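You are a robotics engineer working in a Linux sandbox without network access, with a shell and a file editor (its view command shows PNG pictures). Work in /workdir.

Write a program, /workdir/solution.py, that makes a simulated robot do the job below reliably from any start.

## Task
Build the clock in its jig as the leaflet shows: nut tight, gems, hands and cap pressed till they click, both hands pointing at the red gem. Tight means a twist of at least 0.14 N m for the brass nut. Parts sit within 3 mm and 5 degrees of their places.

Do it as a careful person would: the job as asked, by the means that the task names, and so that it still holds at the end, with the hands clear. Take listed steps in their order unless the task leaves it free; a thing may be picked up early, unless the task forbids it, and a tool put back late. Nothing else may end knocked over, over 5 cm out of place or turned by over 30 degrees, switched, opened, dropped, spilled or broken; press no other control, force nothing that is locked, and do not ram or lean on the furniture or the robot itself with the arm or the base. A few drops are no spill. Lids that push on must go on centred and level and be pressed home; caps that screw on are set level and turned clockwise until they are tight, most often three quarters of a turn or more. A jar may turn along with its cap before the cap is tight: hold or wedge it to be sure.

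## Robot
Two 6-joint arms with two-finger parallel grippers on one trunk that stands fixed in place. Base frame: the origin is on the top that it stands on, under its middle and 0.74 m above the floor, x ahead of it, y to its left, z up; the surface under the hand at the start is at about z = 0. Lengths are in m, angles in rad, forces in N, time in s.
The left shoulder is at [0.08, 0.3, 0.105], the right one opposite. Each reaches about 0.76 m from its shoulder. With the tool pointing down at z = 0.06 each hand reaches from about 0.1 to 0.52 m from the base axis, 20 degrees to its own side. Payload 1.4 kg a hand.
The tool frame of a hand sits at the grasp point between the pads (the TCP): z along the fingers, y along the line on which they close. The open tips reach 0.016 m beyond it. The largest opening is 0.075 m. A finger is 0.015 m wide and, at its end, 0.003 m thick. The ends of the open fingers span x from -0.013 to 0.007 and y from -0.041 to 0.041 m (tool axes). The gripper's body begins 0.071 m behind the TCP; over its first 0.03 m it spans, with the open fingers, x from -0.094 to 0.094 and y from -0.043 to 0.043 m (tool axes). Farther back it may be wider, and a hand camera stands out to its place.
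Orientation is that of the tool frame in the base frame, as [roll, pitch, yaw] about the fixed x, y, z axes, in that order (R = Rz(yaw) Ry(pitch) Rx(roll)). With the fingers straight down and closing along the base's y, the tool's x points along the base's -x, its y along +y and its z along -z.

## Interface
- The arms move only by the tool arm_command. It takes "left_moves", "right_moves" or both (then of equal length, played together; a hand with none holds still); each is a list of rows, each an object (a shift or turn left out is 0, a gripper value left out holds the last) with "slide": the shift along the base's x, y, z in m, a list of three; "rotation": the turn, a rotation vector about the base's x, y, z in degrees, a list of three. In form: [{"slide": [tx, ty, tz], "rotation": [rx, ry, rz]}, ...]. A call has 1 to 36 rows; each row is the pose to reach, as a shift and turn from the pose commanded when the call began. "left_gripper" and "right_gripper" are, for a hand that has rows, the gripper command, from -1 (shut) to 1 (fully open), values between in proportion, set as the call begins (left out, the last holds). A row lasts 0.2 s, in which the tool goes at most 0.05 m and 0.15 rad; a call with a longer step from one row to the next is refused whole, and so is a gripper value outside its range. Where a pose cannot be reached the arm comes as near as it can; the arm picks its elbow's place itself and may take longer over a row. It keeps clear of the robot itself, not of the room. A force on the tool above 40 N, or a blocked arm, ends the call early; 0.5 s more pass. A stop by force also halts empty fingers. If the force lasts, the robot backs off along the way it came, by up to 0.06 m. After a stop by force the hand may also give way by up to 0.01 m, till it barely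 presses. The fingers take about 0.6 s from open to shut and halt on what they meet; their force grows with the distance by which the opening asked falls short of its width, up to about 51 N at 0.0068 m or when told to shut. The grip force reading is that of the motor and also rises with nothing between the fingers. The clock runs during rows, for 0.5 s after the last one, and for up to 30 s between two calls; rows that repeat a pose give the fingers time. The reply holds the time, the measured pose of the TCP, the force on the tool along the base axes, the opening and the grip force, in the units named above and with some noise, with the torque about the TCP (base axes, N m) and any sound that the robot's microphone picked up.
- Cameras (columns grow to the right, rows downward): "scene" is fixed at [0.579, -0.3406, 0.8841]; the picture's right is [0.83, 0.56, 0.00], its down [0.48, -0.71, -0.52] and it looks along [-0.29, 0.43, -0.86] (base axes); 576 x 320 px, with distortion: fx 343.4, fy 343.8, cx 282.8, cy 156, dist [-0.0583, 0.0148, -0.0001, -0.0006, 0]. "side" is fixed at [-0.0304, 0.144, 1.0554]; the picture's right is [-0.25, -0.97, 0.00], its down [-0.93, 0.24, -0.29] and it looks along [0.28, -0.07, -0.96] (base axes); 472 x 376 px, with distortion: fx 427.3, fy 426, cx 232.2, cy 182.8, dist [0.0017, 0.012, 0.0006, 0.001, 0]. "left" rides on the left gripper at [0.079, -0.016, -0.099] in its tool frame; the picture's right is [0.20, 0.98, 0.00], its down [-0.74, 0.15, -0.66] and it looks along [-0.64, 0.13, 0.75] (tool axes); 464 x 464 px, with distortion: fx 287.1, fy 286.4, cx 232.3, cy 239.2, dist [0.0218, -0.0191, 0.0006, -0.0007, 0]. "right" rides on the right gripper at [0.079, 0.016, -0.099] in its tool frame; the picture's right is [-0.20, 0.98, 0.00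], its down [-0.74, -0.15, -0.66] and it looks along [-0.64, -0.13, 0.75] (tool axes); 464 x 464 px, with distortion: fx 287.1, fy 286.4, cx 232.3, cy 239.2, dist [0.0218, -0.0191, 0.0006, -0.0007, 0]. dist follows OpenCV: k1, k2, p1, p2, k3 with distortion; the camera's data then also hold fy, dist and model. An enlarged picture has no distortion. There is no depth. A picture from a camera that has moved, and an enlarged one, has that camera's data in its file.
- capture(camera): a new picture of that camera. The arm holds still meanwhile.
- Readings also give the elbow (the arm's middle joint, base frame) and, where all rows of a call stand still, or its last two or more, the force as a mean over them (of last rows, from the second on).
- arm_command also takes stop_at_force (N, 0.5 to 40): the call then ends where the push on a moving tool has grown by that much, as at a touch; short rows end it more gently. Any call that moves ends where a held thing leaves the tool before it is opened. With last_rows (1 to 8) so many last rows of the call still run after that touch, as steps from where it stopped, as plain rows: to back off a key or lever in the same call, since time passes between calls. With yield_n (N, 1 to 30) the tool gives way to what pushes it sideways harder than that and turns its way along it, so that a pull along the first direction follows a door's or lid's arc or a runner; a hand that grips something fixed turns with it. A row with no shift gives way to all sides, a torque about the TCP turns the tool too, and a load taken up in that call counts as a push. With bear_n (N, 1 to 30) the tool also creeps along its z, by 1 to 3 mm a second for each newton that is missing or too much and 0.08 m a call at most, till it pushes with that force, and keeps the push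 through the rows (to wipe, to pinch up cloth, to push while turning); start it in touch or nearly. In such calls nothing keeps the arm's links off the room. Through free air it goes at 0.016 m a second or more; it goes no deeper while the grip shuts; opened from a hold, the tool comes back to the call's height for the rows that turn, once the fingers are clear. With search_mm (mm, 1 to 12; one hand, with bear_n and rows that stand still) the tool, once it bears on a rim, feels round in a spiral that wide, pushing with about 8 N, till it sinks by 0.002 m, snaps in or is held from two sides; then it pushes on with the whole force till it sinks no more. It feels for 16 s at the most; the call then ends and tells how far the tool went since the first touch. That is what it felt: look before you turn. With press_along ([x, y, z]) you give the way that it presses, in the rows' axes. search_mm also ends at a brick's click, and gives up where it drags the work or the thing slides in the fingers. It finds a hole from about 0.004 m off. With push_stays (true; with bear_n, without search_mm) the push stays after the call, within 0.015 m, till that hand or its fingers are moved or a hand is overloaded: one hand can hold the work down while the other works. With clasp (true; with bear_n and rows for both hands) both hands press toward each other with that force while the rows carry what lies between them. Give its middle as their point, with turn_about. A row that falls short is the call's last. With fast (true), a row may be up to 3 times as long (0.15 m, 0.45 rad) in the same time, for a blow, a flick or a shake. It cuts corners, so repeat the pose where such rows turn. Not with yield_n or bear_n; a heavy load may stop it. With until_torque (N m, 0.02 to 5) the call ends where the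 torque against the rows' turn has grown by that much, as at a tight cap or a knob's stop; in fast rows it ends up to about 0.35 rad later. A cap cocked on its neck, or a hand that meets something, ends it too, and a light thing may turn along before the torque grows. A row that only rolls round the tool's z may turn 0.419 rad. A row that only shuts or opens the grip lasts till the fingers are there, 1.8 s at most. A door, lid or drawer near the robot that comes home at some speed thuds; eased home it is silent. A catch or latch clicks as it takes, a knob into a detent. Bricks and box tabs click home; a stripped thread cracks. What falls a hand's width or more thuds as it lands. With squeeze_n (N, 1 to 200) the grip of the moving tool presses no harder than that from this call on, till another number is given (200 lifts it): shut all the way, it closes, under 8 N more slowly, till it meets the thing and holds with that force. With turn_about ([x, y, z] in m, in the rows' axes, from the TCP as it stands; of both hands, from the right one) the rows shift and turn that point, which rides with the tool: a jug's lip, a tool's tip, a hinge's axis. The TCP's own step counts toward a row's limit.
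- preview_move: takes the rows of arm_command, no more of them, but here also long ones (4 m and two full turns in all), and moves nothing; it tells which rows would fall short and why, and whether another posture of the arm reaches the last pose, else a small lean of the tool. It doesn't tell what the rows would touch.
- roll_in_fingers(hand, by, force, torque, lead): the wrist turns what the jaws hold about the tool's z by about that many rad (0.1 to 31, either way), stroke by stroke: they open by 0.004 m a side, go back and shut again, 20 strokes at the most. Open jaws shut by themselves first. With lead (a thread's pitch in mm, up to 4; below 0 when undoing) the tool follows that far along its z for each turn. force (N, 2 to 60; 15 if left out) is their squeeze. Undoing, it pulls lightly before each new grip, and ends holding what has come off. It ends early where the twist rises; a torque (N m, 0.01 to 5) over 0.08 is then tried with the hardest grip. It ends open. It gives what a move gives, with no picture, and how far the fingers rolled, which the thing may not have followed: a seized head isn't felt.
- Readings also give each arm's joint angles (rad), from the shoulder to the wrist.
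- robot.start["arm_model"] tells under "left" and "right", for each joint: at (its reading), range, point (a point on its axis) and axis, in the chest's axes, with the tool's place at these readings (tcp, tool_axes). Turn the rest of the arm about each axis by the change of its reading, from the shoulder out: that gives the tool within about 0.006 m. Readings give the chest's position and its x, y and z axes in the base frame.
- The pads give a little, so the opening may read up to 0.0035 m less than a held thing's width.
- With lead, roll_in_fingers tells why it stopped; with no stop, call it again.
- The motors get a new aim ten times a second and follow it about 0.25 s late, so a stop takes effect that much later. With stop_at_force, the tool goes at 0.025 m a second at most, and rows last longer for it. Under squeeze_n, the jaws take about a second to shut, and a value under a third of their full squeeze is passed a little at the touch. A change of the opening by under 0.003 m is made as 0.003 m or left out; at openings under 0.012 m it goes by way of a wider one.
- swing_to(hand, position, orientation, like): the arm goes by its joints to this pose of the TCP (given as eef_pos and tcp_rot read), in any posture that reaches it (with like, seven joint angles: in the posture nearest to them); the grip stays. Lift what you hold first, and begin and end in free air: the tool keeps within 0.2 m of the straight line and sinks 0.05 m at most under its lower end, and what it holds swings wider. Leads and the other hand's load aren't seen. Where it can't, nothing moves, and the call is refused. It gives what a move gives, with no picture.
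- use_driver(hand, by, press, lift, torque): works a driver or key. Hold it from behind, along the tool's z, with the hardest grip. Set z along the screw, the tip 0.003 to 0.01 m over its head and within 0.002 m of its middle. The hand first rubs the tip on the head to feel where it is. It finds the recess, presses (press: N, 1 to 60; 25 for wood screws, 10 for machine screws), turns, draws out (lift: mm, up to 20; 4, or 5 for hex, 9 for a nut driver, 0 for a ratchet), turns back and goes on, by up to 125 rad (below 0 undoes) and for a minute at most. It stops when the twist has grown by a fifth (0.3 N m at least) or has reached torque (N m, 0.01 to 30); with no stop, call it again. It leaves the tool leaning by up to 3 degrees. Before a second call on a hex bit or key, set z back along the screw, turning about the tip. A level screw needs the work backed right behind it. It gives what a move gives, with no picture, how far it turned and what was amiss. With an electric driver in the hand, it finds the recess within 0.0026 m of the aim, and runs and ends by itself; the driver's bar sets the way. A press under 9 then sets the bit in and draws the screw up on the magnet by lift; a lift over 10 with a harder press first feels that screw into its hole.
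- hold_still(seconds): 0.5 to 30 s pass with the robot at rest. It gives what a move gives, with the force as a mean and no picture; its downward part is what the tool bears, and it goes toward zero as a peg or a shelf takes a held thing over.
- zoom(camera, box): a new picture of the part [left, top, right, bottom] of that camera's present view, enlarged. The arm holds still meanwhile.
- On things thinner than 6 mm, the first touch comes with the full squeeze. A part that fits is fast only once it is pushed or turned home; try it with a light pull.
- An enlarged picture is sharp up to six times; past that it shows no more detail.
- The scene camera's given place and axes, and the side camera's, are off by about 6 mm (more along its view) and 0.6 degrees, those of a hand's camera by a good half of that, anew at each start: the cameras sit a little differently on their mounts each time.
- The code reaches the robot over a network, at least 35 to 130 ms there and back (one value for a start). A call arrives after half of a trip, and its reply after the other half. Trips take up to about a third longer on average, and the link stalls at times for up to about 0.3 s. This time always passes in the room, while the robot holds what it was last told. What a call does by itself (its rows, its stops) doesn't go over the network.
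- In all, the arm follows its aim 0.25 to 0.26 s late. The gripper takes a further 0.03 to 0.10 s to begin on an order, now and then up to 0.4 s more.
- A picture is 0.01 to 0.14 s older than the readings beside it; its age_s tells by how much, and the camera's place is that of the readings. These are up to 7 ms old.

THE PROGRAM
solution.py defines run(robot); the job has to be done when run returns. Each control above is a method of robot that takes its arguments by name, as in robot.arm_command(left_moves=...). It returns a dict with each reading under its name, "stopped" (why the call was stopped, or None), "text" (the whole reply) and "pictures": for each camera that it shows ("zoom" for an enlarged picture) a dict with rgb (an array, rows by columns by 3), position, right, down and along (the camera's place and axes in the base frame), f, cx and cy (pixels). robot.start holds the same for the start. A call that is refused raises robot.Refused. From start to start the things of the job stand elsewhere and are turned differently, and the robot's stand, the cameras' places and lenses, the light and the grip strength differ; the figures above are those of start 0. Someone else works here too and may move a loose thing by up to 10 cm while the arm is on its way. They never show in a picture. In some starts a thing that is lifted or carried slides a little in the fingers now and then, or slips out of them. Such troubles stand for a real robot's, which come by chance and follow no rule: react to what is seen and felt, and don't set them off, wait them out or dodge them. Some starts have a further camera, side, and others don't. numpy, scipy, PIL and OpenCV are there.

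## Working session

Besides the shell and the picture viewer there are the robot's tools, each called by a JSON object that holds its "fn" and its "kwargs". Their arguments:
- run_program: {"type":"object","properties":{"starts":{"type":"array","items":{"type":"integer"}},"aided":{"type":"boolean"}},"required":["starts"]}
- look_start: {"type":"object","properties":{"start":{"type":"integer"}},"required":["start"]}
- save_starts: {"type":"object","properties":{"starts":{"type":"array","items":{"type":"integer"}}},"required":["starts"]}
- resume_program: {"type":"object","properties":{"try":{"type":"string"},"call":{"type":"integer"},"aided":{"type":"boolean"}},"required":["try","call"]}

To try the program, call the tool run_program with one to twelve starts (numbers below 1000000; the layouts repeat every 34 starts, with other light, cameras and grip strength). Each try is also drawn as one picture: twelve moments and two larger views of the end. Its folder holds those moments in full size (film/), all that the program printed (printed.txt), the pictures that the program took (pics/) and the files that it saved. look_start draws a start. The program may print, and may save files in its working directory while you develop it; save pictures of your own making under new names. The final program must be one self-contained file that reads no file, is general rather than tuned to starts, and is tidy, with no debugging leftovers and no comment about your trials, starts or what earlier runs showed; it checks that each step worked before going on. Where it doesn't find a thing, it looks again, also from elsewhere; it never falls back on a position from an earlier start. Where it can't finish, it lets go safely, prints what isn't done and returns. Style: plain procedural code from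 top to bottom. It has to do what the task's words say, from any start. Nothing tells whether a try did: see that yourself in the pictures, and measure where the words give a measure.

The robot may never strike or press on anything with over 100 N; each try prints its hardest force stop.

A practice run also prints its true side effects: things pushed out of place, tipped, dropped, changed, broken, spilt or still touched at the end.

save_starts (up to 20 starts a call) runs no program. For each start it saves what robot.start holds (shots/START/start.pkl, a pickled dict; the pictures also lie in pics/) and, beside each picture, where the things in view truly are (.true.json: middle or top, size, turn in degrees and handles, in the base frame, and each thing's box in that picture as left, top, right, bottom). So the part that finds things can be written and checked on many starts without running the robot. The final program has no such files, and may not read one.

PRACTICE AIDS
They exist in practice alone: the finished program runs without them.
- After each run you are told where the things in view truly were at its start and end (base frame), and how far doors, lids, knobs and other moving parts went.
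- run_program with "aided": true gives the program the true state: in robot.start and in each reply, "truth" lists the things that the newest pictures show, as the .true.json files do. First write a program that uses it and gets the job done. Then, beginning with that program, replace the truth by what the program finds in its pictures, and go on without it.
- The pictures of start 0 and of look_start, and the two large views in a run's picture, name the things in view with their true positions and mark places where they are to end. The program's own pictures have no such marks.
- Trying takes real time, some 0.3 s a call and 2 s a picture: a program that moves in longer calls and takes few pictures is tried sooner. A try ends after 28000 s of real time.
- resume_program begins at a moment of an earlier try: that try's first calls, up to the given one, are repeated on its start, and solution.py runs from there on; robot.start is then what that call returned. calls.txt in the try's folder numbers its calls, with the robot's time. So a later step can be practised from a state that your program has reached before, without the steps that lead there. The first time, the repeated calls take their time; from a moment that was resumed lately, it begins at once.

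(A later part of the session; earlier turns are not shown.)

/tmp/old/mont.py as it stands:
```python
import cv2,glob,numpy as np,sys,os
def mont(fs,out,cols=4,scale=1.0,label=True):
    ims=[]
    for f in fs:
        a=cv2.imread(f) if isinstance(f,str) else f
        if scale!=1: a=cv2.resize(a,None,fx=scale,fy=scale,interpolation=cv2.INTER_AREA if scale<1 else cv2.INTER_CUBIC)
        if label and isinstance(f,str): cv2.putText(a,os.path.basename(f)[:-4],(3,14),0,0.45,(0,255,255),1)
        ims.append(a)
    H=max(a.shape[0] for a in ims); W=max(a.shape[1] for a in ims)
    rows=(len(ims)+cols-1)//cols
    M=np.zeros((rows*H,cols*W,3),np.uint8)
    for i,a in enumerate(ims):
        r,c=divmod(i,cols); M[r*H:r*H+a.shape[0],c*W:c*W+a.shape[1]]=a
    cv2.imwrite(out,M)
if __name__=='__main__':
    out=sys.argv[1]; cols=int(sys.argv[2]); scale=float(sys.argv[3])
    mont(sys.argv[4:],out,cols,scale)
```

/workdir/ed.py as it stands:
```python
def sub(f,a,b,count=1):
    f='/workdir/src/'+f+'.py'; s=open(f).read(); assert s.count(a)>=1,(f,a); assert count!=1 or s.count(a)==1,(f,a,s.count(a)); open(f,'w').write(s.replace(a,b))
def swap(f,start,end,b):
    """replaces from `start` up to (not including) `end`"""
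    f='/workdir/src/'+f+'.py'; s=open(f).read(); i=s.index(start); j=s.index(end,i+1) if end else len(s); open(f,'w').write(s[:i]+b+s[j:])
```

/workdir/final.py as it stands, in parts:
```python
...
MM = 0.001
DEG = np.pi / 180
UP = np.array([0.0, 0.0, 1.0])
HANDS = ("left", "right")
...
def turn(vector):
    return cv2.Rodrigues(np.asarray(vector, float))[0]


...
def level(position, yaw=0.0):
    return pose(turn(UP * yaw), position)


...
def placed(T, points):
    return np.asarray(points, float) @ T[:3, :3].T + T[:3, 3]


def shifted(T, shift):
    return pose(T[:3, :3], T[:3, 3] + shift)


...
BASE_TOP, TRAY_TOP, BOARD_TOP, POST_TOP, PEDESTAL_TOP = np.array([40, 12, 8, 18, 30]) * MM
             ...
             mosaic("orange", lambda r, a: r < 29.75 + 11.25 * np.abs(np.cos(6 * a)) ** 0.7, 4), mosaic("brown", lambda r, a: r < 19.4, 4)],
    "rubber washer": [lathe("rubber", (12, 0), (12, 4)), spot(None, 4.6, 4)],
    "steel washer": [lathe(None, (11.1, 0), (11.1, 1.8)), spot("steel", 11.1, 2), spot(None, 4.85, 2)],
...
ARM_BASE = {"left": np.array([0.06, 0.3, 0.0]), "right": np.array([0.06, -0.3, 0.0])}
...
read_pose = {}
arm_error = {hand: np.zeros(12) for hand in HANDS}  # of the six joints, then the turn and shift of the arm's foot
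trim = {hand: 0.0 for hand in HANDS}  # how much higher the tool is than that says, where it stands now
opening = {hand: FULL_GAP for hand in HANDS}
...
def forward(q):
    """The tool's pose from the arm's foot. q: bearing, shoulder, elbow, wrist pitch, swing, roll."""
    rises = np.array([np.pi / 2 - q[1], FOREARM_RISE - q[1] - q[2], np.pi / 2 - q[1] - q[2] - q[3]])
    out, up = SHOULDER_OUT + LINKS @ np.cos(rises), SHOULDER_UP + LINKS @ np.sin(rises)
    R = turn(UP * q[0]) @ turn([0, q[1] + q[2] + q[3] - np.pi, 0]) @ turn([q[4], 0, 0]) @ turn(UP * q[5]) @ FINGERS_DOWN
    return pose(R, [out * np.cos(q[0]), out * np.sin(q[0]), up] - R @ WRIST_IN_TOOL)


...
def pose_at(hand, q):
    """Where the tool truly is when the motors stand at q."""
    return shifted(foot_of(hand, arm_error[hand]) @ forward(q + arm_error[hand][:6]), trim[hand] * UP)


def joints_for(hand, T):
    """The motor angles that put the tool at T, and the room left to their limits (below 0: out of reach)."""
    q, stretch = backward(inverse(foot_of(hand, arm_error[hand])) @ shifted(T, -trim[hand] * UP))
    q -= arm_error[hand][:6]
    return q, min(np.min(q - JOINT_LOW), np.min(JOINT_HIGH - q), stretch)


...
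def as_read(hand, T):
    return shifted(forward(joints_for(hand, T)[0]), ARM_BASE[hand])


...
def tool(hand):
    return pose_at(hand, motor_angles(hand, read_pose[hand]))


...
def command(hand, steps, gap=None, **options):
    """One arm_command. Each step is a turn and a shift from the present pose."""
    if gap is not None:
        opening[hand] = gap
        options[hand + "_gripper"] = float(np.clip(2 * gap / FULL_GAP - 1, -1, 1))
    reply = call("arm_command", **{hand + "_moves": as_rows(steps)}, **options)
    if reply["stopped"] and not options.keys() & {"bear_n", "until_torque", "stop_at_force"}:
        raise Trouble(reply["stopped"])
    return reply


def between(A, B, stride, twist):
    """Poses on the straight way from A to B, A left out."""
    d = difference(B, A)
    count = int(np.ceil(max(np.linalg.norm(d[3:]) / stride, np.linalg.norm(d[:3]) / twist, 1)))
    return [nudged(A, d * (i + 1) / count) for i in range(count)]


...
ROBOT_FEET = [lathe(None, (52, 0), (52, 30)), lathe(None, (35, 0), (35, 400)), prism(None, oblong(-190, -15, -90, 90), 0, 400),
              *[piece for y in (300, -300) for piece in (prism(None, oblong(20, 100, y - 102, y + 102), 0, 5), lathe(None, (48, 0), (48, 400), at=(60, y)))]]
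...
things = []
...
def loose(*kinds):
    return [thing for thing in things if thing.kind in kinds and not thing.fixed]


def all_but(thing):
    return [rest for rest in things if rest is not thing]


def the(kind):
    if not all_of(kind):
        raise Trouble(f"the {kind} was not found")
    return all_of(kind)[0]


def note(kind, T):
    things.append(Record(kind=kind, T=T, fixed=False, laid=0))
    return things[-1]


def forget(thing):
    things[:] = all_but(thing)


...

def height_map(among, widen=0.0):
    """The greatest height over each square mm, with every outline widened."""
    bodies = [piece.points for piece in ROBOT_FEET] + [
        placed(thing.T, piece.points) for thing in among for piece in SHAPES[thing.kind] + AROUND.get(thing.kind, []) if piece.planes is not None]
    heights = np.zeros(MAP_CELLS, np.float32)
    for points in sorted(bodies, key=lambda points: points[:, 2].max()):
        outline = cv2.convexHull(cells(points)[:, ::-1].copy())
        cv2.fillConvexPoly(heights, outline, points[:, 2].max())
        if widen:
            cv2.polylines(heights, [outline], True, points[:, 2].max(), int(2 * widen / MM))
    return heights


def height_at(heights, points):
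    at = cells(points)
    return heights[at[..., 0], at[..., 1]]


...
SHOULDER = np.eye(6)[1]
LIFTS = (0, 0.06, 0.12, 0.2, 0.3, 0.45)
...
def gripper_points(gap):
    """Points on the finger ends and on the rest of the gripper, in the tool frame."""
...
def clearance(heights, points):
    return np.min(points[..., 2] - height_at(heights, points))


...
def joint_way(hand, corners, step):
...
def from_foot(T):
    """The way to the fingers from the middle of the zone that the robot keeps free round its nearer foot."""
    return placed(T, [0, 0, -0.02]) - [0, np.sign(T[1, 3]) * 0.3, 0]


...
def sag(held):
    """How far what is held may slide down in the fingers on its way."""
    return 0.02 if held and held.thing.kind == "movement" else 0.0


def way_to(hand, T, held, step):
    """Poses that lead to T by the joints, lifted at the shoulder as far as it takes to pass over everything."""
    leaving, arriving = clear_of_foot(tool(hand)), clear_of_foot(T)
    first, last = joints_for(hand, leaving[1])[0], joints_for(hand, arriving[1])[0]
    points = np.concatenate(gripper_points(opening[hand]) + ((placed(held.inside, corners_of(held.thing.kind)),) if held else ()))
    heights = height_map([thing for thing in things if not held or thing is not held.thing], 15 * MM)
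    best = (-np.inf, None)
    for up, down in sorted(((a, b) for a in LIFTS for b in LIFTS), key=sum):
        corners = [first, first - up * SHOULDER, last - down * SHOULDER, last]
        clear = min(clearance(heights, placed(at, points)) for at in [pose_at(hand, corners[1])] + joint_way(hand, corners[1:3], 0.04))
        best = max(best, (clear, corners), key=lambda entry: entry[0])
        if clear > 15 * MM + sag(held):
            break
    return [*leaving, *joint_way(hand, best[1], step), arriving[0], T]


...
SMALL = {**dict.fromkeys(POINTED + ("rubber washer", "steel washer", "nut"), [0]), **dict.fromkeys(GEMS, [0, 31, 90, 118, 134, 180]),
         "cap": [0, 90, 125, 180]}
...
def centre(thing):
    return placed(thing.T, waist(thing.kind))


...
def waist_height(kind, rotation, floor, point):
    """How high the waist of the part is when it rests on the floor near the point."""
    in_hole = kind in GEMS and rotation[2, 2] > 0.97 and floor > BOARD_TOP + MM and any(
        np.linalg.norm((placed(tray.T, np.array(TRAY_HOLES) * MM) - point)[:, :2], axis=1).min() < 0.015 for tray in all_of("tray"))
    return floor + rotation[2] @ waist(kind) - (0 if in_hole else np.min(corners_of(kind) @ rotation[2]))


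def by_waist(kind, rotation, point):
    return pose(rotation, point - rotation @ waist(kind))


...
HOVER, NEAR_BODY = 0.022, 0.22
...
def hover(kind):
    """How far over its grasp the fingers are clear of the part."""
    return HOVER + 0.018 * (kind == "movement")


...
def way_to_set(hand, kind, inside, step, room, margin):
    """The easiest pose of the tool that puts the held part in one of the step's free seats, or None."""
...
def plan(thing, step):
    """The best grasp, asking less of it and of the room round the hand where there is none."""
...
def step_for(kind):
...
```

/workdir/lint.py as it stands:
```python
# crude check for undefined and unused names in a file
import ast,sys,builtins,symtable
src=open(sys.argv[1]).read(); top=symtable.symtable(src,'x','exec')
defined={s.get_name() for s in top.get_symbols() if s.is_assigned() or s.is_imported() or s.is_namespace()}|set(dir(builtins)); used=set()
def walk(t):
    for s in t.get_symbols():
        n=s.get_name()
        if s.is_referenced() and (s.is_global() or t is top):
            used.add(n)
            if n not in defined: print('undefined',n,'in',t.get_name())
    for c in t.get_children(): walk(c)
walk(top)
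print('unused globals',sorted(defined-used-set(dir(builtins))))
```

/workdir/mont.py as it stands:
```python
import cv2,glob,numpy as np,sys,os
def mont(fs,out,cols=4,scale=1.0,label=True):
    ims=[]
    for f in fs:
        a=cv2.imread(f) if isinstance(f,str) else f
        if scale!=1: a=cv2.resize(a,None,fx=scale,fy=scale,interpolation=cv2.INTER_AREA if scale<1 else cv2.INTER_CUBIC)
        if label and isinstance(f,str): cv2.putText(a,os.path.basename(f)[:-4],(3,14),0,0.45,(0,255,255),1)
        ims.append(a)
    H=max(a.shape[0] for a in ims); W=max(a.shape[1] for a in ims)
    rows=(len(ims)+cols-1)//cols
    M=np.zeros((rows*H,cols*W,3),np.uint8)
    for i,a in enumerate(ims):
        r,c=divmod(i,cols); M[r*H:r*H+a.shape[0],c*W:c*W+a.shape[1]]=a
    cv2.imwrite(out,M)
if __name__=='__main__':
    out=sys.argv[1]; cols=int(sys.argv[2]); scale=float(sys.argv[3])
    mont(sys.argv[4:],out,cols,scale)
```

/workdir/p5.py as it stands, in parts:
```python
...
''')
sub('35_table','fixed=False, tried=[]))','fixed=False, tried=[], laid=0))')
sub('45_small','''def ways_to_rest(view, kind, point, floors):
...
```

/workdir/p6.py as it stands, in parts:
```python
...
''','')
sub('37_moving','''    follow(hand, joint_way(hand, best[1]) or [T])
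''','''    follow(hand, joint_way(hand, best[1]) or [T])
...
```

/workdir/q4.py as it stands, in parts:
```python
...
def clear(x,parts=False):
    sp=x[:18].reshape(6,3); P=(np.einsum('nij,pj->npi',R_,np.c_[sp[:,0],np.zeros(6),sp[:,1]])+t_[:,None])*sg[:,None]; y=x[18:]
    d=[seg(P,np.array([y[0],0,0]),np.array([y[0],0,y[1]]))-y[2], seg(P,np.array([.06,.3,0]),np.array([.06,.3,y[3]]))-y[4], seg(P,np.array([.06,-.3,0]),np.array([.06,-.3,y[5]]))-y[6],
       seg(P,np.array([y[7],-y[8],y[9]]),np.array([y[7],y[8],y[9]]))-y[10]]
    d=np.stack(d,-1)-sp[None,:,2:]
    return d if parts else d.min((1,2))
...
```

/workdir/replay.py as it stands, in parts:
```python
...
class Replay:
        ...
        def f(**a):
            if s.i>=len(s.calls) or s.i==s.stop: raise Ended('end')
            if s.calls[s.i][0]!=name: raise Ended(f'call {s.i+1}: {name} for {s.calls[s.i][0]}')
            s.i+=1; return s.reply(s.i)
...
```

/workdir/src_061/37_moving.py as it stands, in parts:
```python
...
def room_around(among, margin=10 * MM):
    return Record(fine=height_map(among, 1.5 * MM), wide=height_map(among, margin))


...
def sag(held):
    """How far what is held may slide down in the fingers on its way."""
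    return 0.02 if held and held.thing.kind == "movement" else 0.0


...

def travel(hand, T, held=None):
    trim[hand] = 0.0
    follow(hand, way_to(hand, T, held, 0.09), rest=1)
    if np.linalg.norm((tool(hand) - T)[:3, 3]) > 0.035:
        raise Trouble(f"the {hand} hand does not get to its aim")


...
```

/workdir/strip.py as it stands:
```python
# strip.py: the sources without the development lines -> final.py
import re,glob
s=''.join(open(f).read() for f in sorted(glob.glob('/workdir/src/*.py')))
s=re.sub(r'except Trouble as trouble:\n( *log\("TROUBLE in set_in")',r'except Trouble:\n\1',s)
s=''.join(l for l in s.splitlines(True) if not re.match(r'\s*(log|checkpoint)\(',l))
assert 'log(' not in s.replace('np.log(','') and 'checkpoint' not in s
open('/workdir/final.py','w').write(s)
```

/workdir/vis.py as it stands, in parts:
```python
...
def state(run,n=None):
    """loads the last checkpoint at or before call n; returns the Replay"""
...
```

View /workdir/v/a.png

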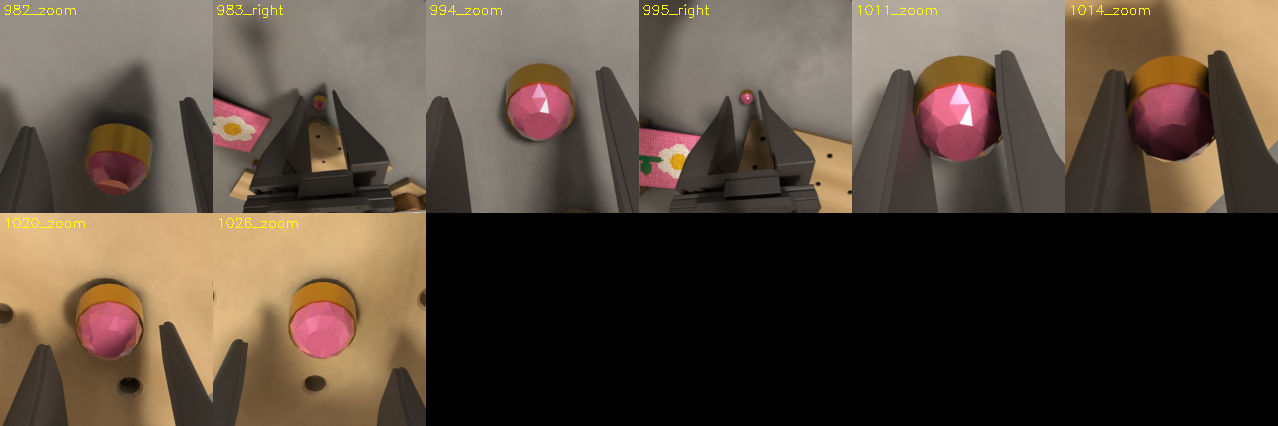

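View /workdir/v/b.png

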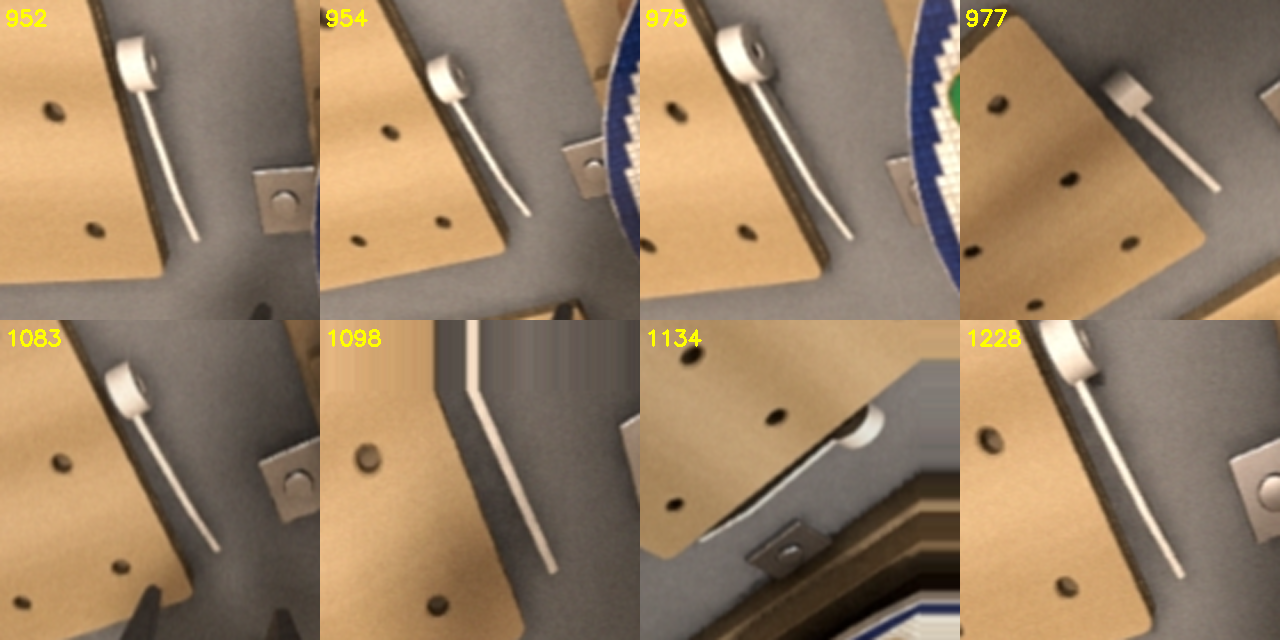

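```bash
cd /workdir && sed -n 895,935p runs/061_start205/calls.txt | tr '\n' ';' | sed 's/arm_command/a/g; s/ s / /g; s/capture/c/g'; echo; ls runs/061_start205/pics/*.png | xargs -n1 basename | sort -n | awk -F_ '$1>925 && $1<1000' | tr '\n' ' '; echo; cat > z35.py <<'EOF'
from vis import *
import vis
R=state('056_start174',min(int(f.split('_')[-1][:-4]) for f in glob.glob('runs/056_start174/state_*.pkl')))
vis.is_allowed=lambda hand,T: np.linalg.norm(from_foot(T))>.16
things.clear()
for h in HANDS: arm_error[h][:]=0; read_pose[h]=shifted(forward(np.array([(90 if h=='left' else -90)*DEG,.15,1.45,1.35,0,0])),ARM_BASE[h]); trim[h]=0
note('base',level((.337,.13,0))).fixed=True; note('dial',level((.337,.13,.04))).fixed=True; note('tray',level((.292,-.105,0))); note('board',level((.458,-.1,0),2*DEG))
print('park',tool('right')[:3,3])
for yaw in (0,20,38,55):
    g=note('pink gem',np.eye(4)); Rg=turn(UP*yaw*DEG)@turn([0,31*DEG,0]); g.T=by_waist('pink gem',Rg,np.array([.201,-.2,waist_height('pink gem',Rg,0,np.zeros(3))]))
    p=plan(g,step_for('pink gem')); T=shifted(p.T,HOVER*UP); opening[p.hand]=p.gap
    print(yaw,p.hand,p.direct,np.round(joints_for(p.hand,T)[0]/DEG),np.round(T[:3,2],2))
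    way=way_to(p.hand,T,None,.09); pts=np.concatenate(gripper_points(p.gap)); H=height_map(things,15*MM)
    rows=[read_pose[p.hand]]
    for W in way: rows+=between(rows[-1],as_read(p.hand,W),.04,.13)
    print('  ',len(rows),' '.join('%d:%d,%d,%d/%d'%(i,*(W[:3,3]*100),clearance(H,placed(W,pts))/MM) for i,W in enumerate(rows) if i%2==0 and i>10))
    forget(g)
EOF
python3 z35.py
```

```text
895 1578.1 a;896 1579.3 a;897 1580.5 a;898 1583.1 a;899 1585.3 a;900 1586.7 a;901 1588.0 a;902 1595.9 a;903 1600.3 a;904 1600.8 preview_move;905 1601.1 preview_move;906 1601.4 preview_move;907 1601.7 preview_move;908 1602.0 preview_move;909 1602.3 preview_move;910 1602.4 preview_move;911 1602.6 preview_move;912 1604.0 a;913 1610.7 a;914 1618.7 a;915 1619.2 preview_move;916 1619.5 preview_move;917 1619.9 preview_move;918 1620.1 preview_move;919 1620.5 preview_move;920 1620.8 preview_move;921 1620.9 preview_move;922 1621.0 preview_move;923 1629.0 a;924 1630.6 a;925 1630.7 zoom;926 1631.4 c;927 1632.7 preview_move;928 1632.8 preview_move;929 1632.9 preview_move;930 1633.0 preview_move;931 1633.2 preview_move;932 1633.3 preview_move;933 1633.4 preview_move;934 1633.6 preview_move;935 1637.2 a;
927_zoom.png 928_left.png 939_zoom.png 940_left.png 982_zoom.png 983_right.png 994_zoom.png 995_right.png 
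park [ 0.06 -0.61  0.17]
0 right True [ 22.  10. 120.  69.   8. -21.] [-0.36  0.   -0.93]
   39 12:15,-53,25/234 14:19,-50,23/191 16:23,-47,21/65 18:25,-43,19/42 20:27,-39,17/20 22:28,-35,15/2 24:28,-30,13/-15 26:26,-26,12/20 28:24,-22,10/88 30:21,-19,9/55 32:21,-19,7/43 34:21,-19,5/19 36:20,-19,4/8 38:20,-20,4/8
20 right True [ 29.  13. 117.  71.   3.  -9.] [-0.34 -0.12 -0.93]
   42 12:14,-53,26/244 14:18,-51,24/228 16:21,-48,23/152 18:24,-44,21/64 20:26,-41,20/47 22:27,-37,18/33 24:28,-32,17/18 26:27,-28,15/4 28:26,-25,14/126 30:24,-21,13/104 32:21,-19,11/83 34:21,-19,10/68 36:21,-19,7/37 38:20,-19,4/8 40:20,-19,4/8
38 right True [ 36.  13. 117.  71.  -1.   2.] [-0.28 -0.22 -0.93]
   43 12:14,-53,26/246 14:18,-51,24/231 16:21,-48,23/153 18:24,-45,21/66 20:26,-41,20/52 22:27,-37,19/38 24:28,-33,17/24 26:27,-29,16/11 28:26,-26,15/132 30:25,-22,13/120 32:22,-20,12/90 34:21,-18,11/84 36:21,-18,8/54 38:21,-19,5/23 40:20,-19,4/8 42:20,-19,4/8
55 right True [ 43.  12. 118.  71.  -4.  11.] [-0.21 -0.29 -0.93]
   43 12:14,-53,25/241 14:18,-51,24/198 16:21,-49,22/142 18:24,-46,20/55 20:26,-42,19/39 22:28,-38,17/23 24:28,-34,16/8 26:28,-30,14/-4 28:27,-26,13/56 30:26,-23,11/100 32:23,-20,10/70 34:21,-18,9/58 36:21,-18,7/45 38:20,-19,5/20 40:20,-19,4/8 42:20,-19,4/8
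```

```bash
cd /workdir && cat > /tmp/e.py <<'EOF'
from ed import *
sub('37_moving','''def way_to(hand, T, held, step):''','''def swings(first, last):
    """Yields the corners of ever higher swings between two postures: straight ones, then those that keep to one end's height."""
    ends = [(first - up * SHOULDER, last - down * SHOULDER) for up, down in sorted(((a, b) for a in LIFTS for b in LIFTS), key=sum)]
    yield from ends
    for a, b in ends:
        yield a, np.r_[b[0], a[1:4], b[4:]], b
        yield a, np.r_[a[0], b[1:4], a[4:]], b


def way_to(hand, T, held, step):''')
sub('37_moving','''    for up, down in sorted(((a, b) for a in LIFTS for b in LIFTS), key=sum):
        corners = [first, first - up * SHOULDER, last - down * SHOULDER, last]
        clear = min(clearance(heights, placed(at, points)) for at in [pose_at(hand, corners[1])] + joint_way(hand, corners[1:3], 0.04))
        best = max(best, (clear, corners), key=lambda entry: entry[0])
''','''    for corners in swings(first, last):
        clear = min(clearance(heights, placed(at, points)) for at in [pose_at(hand, corners[0])] + joint_way(hand, corners, 0.04))
        best = max(best, (clear, [first, *corners, last]), key=lambda entry: entry[0])
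''')
EOF
PYTHONPATH=. python3 /tmp/e.py; python3 z35.py | cut -c1-330; cat > z36.py <<'EOF'
from vis import *
import vis; vis.is_allowed=lambda hand,T: np.linalg.norm(from_foot(T))>.16
new=vis.swings
def old(a,b): return [c for c in new(a,b) if len(c)==2]
def worst(hand,A,B,gen):
    vis.swings=gen; keep=read_pose[hand]; read_pose[hand]=as_read(hand,A); t=time.time(); way=way_to(hand,B,None,.09); t=time.time()-t; read_pose[hand]=keep
    pts=np.concatenate(gripper_points(opening[hand])); H=height_map(things,15*MM)
    far=[W for W in way if min(np.linalg.norm((W-A)[:3,3]),np.linalg.norm((W-B)[:3,3]))>.05]
    return round(min([clearance(H,placed(W,pts)) for W in far]+[1])/MM),len(way),round(min(joints_for(hand,W)[1] for W in way),2),round(min(np.linalg.norm(from_foot(W)) for W in way),3),round(t,1)
for run in sys.argv[1:]:
    first=min(int(f.split('_')[-1][:-4]) for f in glob.glob(f'runs/{run}/state_*.pkl')); R=state(run,first)
    for h in HANDS: read_pose[h]=shifted(forward(np.array([(90 if h=='left' else -90)*DEG,.15,1.45,1.35,0,0])),ARM_BASE[h]); trim[h]=0
    the('dial').T=the('base').T@level(BASE_TOP*UP); n=0
    for t in loose(*SMALL):
        p=plan(t,step_for(t.kind if t.kind!='gem' else 'red gem'))
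        if not p: continue
        opening[p.hand]=p.gap; A,B=tool(p.hand),shifted(p.T,hover(t.kind)*UP); n+=1
        o,w=worst(p.hand,A,B,old),worst(p.hand,A,B,new)
        if o[:2]!=w[:2] or w[0]<8: print(' ',t.kind,p.hand,np.round(centre(t)[:2],2),o,w,'back',worst(p.hand,B,A,new)[0])
    print(run,n,flush=True)
EOF
(timeout 100 python3 z36.py 056_start174 056_start175 056_start179 056_start181 056_start182 > /tmp/a.out 2>&1 & timeout 100 python3 z36.py 056_start183 056_start184 056_start177 057_start154 057_start158 > /tmp/b.out 2>&1; wait); cat /tmp/a.out /tmp/b.out | sed 's/np.float64//g'
```

```text
park [ 0.06 -0.61  0.17]
0 right True [ 22.  10. 120.  69.   8. -21.] [-0.36  0.   -0.93]
   39 12:31,-48,17/21 14:34,-43,17/22 16:36,-37,17/22 18:37,-31,17/22 20:36,-26,17/63 22:35,-20,17/152 24:33,-14,17/146 26:32,-15,15/128 28:29,-16,12/93 30:26,-17,9/62 32:23,-19,6/31 34:21,-19,5/17 36:20,-19,4/8 38:20,-20,4/8
20 right True [ 29.  13. 117.  71.   3.  -9.] [-0.34 -0.12 -0.93]
   40 12:30,-49,17/22 14:33,-44,17/22 16:35,-39,17/21 18:36,-34,17/21 20:36,-28,17/21 22:36,-23,17/156 24:34,-18,17/144 26:32,-13,17/144 28:30,-14,15/124 30:28,-15,11/85 32:24,-17,8/51 34:21,-19,5/17 36:20,-19,4/8 38:20,-19,4/8
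38 right True [ 36.  13. 117.  71.  -1.   2.] [-0.28 -0.22 -0.93]
   41 12:29,-49,17/22 14:32,-45,17/22 16:35,-40,17/22 18:36,-35,17/22 20:36,-29,17/22 22:36,-24,17/157 24:34,-19,17/145 26:32,-14,17/145 28:31,-11,17/145 30:28,-13,13/104 32:26,-15,9/68 34:22,-18,6/36 36:20,-19,5/18 38:20,-19,4/8 40:20,-19,4/8
55 right True [ 43.  12. 118.  71.  -4.  11.] [-0.21 -0.29 -0.93]
   42 12:29,-50,17/22 14:32,-45,17/21 16:34,-40,17/21 18:36,-35,17/21 20:36,-30,17/24 22:36,-25,17/119 24:35,-19,17/144 26:33,-14,17/144 28:30,-10,17/145 30:29,-11,15/124 32:26,-13,11/85 34:23,-16,8/51 36:20,-19,5/17 38:20,-19,4/8 40:20,-19,4/8
  pink gem left [ 0.12 -0.1 ] (-143, 45, (0.19), (0.249), 0.2) (-143, 45, (0.19), (0.249), 0.8) back -143
056_start174 19
  pink gem left [0.22 0.23] (23, 34, (0.19), (0.237), 0.2) (25, 39, (0.19), (0.237), 0.2) back 25
056_start175 19
  green gem right [ 0.17 -0.17] (3, 46, (0.19), (0.221), 0.2) (19, 48, (0.19), (0.221), 0.2) back 19
  pink gem right [ 0.21 -0.23] (-249, 34, (0.19), (0.23), 0.2) (-249, 34, (0.19), (0.23), 0.6) back -249
056_start179 22
  red gem left [ 0.11 -0.11] (-218, 45, (0.19), (0.226), 0.2) (-218, 45, (0.19), (0.226), 0.8) back -218
056_start181 20
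056_start182 18
056_start183 18
  gem right [ 0.19 -0.19] (10, 41, (0.19), (0.244), 0.2) (17, 39, (0.19), (0.244), 0.2) back 17
  blue gem right [ 0.25 -0.22] (-8, 39, (0.19), (0.275), 0.2) (17, 39, (0.19), (0.275), 0.2) back 17
  blue gem left [0.08 0.05] (-200, 45, (0.19), (0.252), 0.1) (-200, 45, (0.19), (0.252), 0.1) back -200
056_start184 18
056_start177 18
  green gem right [ 0.13 -0.12] (-281, 42, (0.19), (0.223), 0.2) (-281, 42, (0.19), (0.223), 0.8) back -281
057_start154 19
  blue gem left [0.18 0.1 ] (-292, 40, (0.19), (0.259), 0.2) (-292, 40, (0.19), (0.259), 0.8) back -291
  pink gem right [ 0.27 -0.2 ] (18, 40, (0.19), (0.292), 0.2) (20, 42, (0.19), (0.292), 0.2) back 20
057_start158 17
```

```bash
cd /workdir && cat > z37.py <<'EOF'
from vis import *
import vis
R=state('056_start174',min(int(f.split('_')[-1][:-4]) for f in glob.glob('runs/056_start174/state_*.pkl')))
vis.is_allowed=lambda hand,T: np.linalg.norm(from_foot(T))>.16
rng=np.random.default_rng(int(sys.argv[1])); y0=float(sys.argv[2]); things.clear()
for h in HANDS: arm_error[h][:]=0; read_pose[h]=shifted(forward(np.array([(90 if h=='left' else -90)*DEG,.15,1.45,1.35,0,0])),ARM_BASE[h]); trim[h]=0
note('base',level((.337,y0,0))).fixed=True; note('dial',level((.337,y0,.04))).fixed=True; note('tray',level((.292,y0-.235,0))); note('board',level((.458,y0-.23,0),2*DEG))
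feet=list(ROBOT_FEET); ROBOT_FEET[:]=[]; H=height_map(things,5*MM); ROBOT_FEET[:]=feet; F=height_map([],0); out=[]
while len(out)<26:
    at=np.array([rng.uniform(.12,.42),rng.uniform(y0-.42,y0-.27),0])
    if height_at(height_map(things,.02),at)>0 or np.linalg.norm(at-ARM_BASE['right'])<.16: continue
    g=note('pink gem',np.eye(4)); Rg=turn(UP*rng.uniform(0,7))@turn([0,rng.choice([31,90,118])*DEG,0]); g.T=by_waist('pink gem',Rg,at+UP*waist_height('pink gem',Rg,0,at))
    p=plan(g,step_for('pink gem'))
    if p:
        A,B=tool(p.hand),shifted(p.T,HOVER*UP); opening[p.hand]=p.gap; pts=np.concatenate(gripper_points(p.gap))
        way=[W for W in way_to(p.hand,B,None,.05) if np.linalg.norm((W-B)[:3,3])>.03]
        out.append('%d%s'%(min(clearance(H,placed(W,pts)) for W in way)/MM,'F'*int(min(clearance(F,placed(W,pts)) for W in way)<0)))
    forget(g)
print(y0,' '.join(out))
EOF
t(){ (timeout 100 python3 z37.py 1 .13 2>&1 | tail -3 & timeout 100 python3 z37.py 2 .03 2>&1 | tail -3; wait); }; t
cat > /tmp/e.py <<'EOF'
from ed import *
sub('35_table','def height_map(among, widen=0.0):','def height_map(among, widen=0.0, own=ROBOT_FEET):')
sub('35_table','[piece.points for piece in ROBOT_FEET] + [','[piece.points for piece in own] + [')
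sub('37_moving','''    """Poses that lead to T by the joints, lifted at the shoulder as far as it takes to pass over everything."""
''','''    """Poses that lead to T by the joints, lifted at the shoulder as far as it takes to pass over everything.

    Where no way is quite clear, the robot's own body counts least, since the robot keeps clear of that by itself.
    """
''')
sub('37_moving','''    heights = height_map([thing for thing in things if not held or thing is not held.thing], 15 * MM)
''','''    maps = [height_map(all_but(held and held.thing), 15 * MM, own) for own in ([], ROBOT_FEET)]
''')
sub('37_moving','''        clear = min(clearance(heights, placed(at, points)) for at in [pose_at(hand, corners[0])] + joint_way(hand, corners, 0.04))
        best = max(best, (clear, [first, *corners, last]), key=lambda entry: entry[0])
        if clear > 15 * MM + sag(held):
            break
''','''        swept = np.array([placed(at, points) for at in [pose_at(hand, corners[0])] + joint_way(hand, corners, 0.04)])
        lacking = np.dot([1, 0.2], [max(15 * MM + sag(held) - clearance(heights, swept), 0) for heights in maps])
        best = min(best, (lacking, [first, *corners, last]), key=lambda entry: entry[0])
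        if not lacking:
            break
''')
sub('37_moving','best = (-np.inf, None)','best = (np.inf, None)')
EOF
PYTHONPATH=. python3 /tmp/e.py; echo weighted; t
```

```text
0.13 19 22 24 21 15 22 17 17 20 21 25 22 15 16 24 20 17 22 21 21 32 25 24 21 18 22
0.03 15 21 20 22 22 18 24 21 26 22 17 20 21 17 49 21 47 28 22 28 16 16 53 32 18 31
weighted
0.13 19 22 24 21 15 22 17 17 20 21 25 22 15 16 24 20 17 22 21 21 32 25 24 21 18 22
0.03 15 21 20 22 22 18 24 21 26 22 17 20 21 17 49 21 47 28 22 28 16 16 53 32 18 31
```

```bash
cd /workdir && sed -e 's/H=height_map(things,15\*MM)/H=height_map(things,5*MM,[]); F=height_map([],0)/' -e 's/,round(t,1)$/,round(min(clearance(F,placed(W,pts)) for W in way)\/MM),round(t,1)/' -e 's/or w\[0\]<8:/or w[0]<8 or w[-1]>.45 or w[-2]<0:/' z36.py > z38.py
(timeout 100 python3 z38.py 056_start174 056_start179 056_start181 > /tmp/a.out 2>&1 & timeout 100 python3 z38.py 056_start184 057_start154 057_start158 > /tmp/b.out 2>&1; wait); cat /tmp/a.out /tmp/b.out | sed 's/np.float64//g'
cat > z39.py <<'EOF'
# same ways as the last tested version wherever that one was clear?
from vis import *
import vis,re; vis.is_allowed=lambda hand,T: np.linalg.norm(from_foot(T))>.16
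s=open('src_061/37_moving.py').read(); exec(s[s.index('def way_to('):s.index('def travel(')].replace('def way_to(','def old_way('),vars(vis))
same=diff=0
for run in sys.argv[1:]:
    R=state(run,min(int(f.split('_')[-1][:-4]) for f in glob.glob(f'runs/{run}/state_*.pkl')))
    for h in HANDS: read_pose[h]=shifted(forward(np.array([(90 if h=='left' else -90)*DEG,.15,1.45,1.35,0,0])),ARM_BASE[h]); trim[h]=0
    the('dial').T=the('base').T@level(BASE_TOP*UP)
    for t in loose(*SMALL):
        step=step_for(t.kind if t.kind!='gem' else 'red gem'); p=plan(t,step)
        if not p or not p.direct or t.kind in('movement','rubber washer'): continue
        w=way_to_set(p.hand,t.kind,p.inside,step,room_around(all_but(t)),.01); keep=read_pose[p.hand]; held=Record(thing=t,inside=p.inside); opening[p.hand]=0
        read_pose[p.hand]=as_read(p.hand,shifted(p.T,HOVER*UP)); B=shifted(w.T,(step.entry+.01)*UP)
        a,b=vis.old_way(p.hand,B,held,.09),way_to(p.hand,B,held,.09); read_pose[p.hand]=keep
        if len(a)==len(b) and np.allclose(a,b): same+=1
        else:
            diff+=1; pts=np.concatenate(gripper_points(0)); H=height_map(all_but(t),5*MM,[]); F=height_map([],0)
            print(run,t.kind,p.hand,np.round(centre(t)[:2],2),[(len(x),round(clearance(H,np.array([placed(W,pts) for W in x[4:-5]]))/MM),round(clearance(F,np.array([placed(W,pts) for W in x]))/MM),round(min(joints_for(p.hand,W)[1] for W in x),2)) for x in (a,b)])
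print(same,diff)
EOF
(timeout 100 python3 z39.py 056_start174 056_start179 056_start181 056_start175 > /tmp/a.out 2>&1 & timeout 100 python3 z39.py 056_start184 057_start154 057_start158 056_start183 > /tmp/b.out 2>&1; wait); cat /tmp/a.out /tmp/b.out | sed 's/np.float64//g'
```

```text
  pink gem left [ 0.12 -0.1 ] (91, 45, (0.19), (0.249), -101, 0.3) (91, 45, (0.19), (0.249), -101, 0.8) back 91
056_start174 19
  green gem right [ 0.17 -0.17] (10, 46, (0.19), (0.221), 28, 0.2) (19, 48, (0.19), (0.221), 28, 0.2) back 19
  pink gem right [ 0.21 -0.23] (11, 41, (0.19), (0.23), -248, 0.2) (19, 45, (0.19), (0.23), -248, 0.6) back 19
056_start179 22
  red gem left [ 0.11 -0.11] (100, 45, (0.19), (0.226), 28, 0.2) (100, 45, (0.19), (0.226), 28, 0.7) back 100
056_start181 20
  gem right [ 0.19 -0.19] (10, 41, (0.19), (0.244), 26, 0.2) (17, 39, (0.19), (0.244), 26, 0.2) back 17
  blue gem right [ 0.25 -0.22] (-8, 39, (0.19), (0.275), 28, 0.2) (17, 39, (0.19), (0.275), 28, 0.2) back 17
056_start184 18
  green gem right [ 0.13 -0.12] (17, 42, (0.19), (0.223), -252, 0.2) (17, 42, (0.19), (0.223), -252, 0.7) back 17
057_start154 19
  blue gem left [0.18 0.1 ] (72, 40, (0.19), (0.259), 25, 0.2) (72, 40, (0.19), (0.259), 25, 0.7) back 79
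  pink gem right [ 0.27 -0.2 ] (18, 40, (0.19), (0.292), 28, 0.2) (20, 42, (0.19), (0.292), 28, 0.2) back 20
057_start158 17
056_start174 pink gem left [ 0.12 -0.1 ] [(24, 21, -101, (0.3)), (25, 31, -101, (0.3))]
056_start179 pink gem right [ 0.21 -0.23] [(28, 32, -248, (0.24)), (29, 41, -248, (0.24))]
056_start181 red gem left [ 0.11 -0.11] [(24, 28, 28, (0.3)), (25, 39, 28, (0.3))]
50 3
057_start154 green gem right [ 0.13 -0.12] [(28, 31, -252, (0.26)), (28, 41, -252, (0.26))]
057_start158 blue gem left [0.18 0.1 ] [(24, 22, 25, (0.4)), (25, 29, 25, (0.4))]
49 2
```

```bash
cd /workdir && python3 strip.py && cp final.py solution.py && python3 lint.py solution.py; cp -r src src_062; cp solution.py final_062.py; diff final_061.py solution.py
```

```text
unused globals ['_', 'run']
676c676
< def height_map(among, widen=0.0):
---
> def height_map(among, widen=0.0, own=ROBOT_FEET):
678c678
<     bodies = [piece.points for piece in ROBOT_FEET] + [
---
>     bodies = [piece.points for piece in own] + [
762a763,771
> def swings(first, last):
>     """Yields the corners of ever higher swings between two postures: straight ones, then those that keep to one end's height."""
>     ends = [(first - up * SHOULDER, last - down * SHOULDER) for up, down in sorted(((a, b) for a in LIFTS for b in LIFTS), key=sum)]
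>     yield from ends
>     for a, b in ends:
>         yield a, np.r_[b[0], a[1:4], b[4:]], b
>         yield a, np.r_[a[0], b[1:4], a[4:]], b
> 
> 
764c773,776
<     """Poses that lead to T by the joints, lifted at the shoulder as far as it takes to pass over everything."""
---
>     """Poses that lead to T by the joints, lifted at the shoulder as far as it takes to pass over everything.
> 
>     Where no way is quite clear, the robot's own body counts least, since the robot keeps clear of that by itself.
>     """
768,774c780,786
<     heights = height_map([thing for thing in things if not held or thing is not held.thing], 15 * MM)
<     best = (-np.inf, None)
<     for up, down in sorted(((a, b) for a in LIFTS for b in LIFTS), key=sum):
<         corners = [first, first - up * SHOULDER, last - down * SHOULDER, last]
<         clear = min(clearance(heights, placed(at, points)) for at in [pose_at(hand, corners[1])] + joint_way(hand, corners[1:3], 0.04))
<         best = max(best, (clear, corners), key=lambda entry: entry[0])
<         if clear > 15 * MM + sag(held):
---
>     maps = [height_map(all_but(held and held.thing), 15 * MM, own) for own in ([], ROBOT_FEET)]
>     best = (np.inf, None)
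>     for corners in swings(first, last):
>         swept = np.array([placed(at, points) for at in [pose_at(hand, corners[0])] + joint_way(hand, corners, 0.04)])
>         lacking = np.dot([1, 0.2], [max(15 * MM + sag(held) - clearance(heights, swept), 0) for heights in maps])
>         best = min(best, (lacking, [first, *corners, last]), key=lambda entry: entry[0])
>         if not lacking:
```

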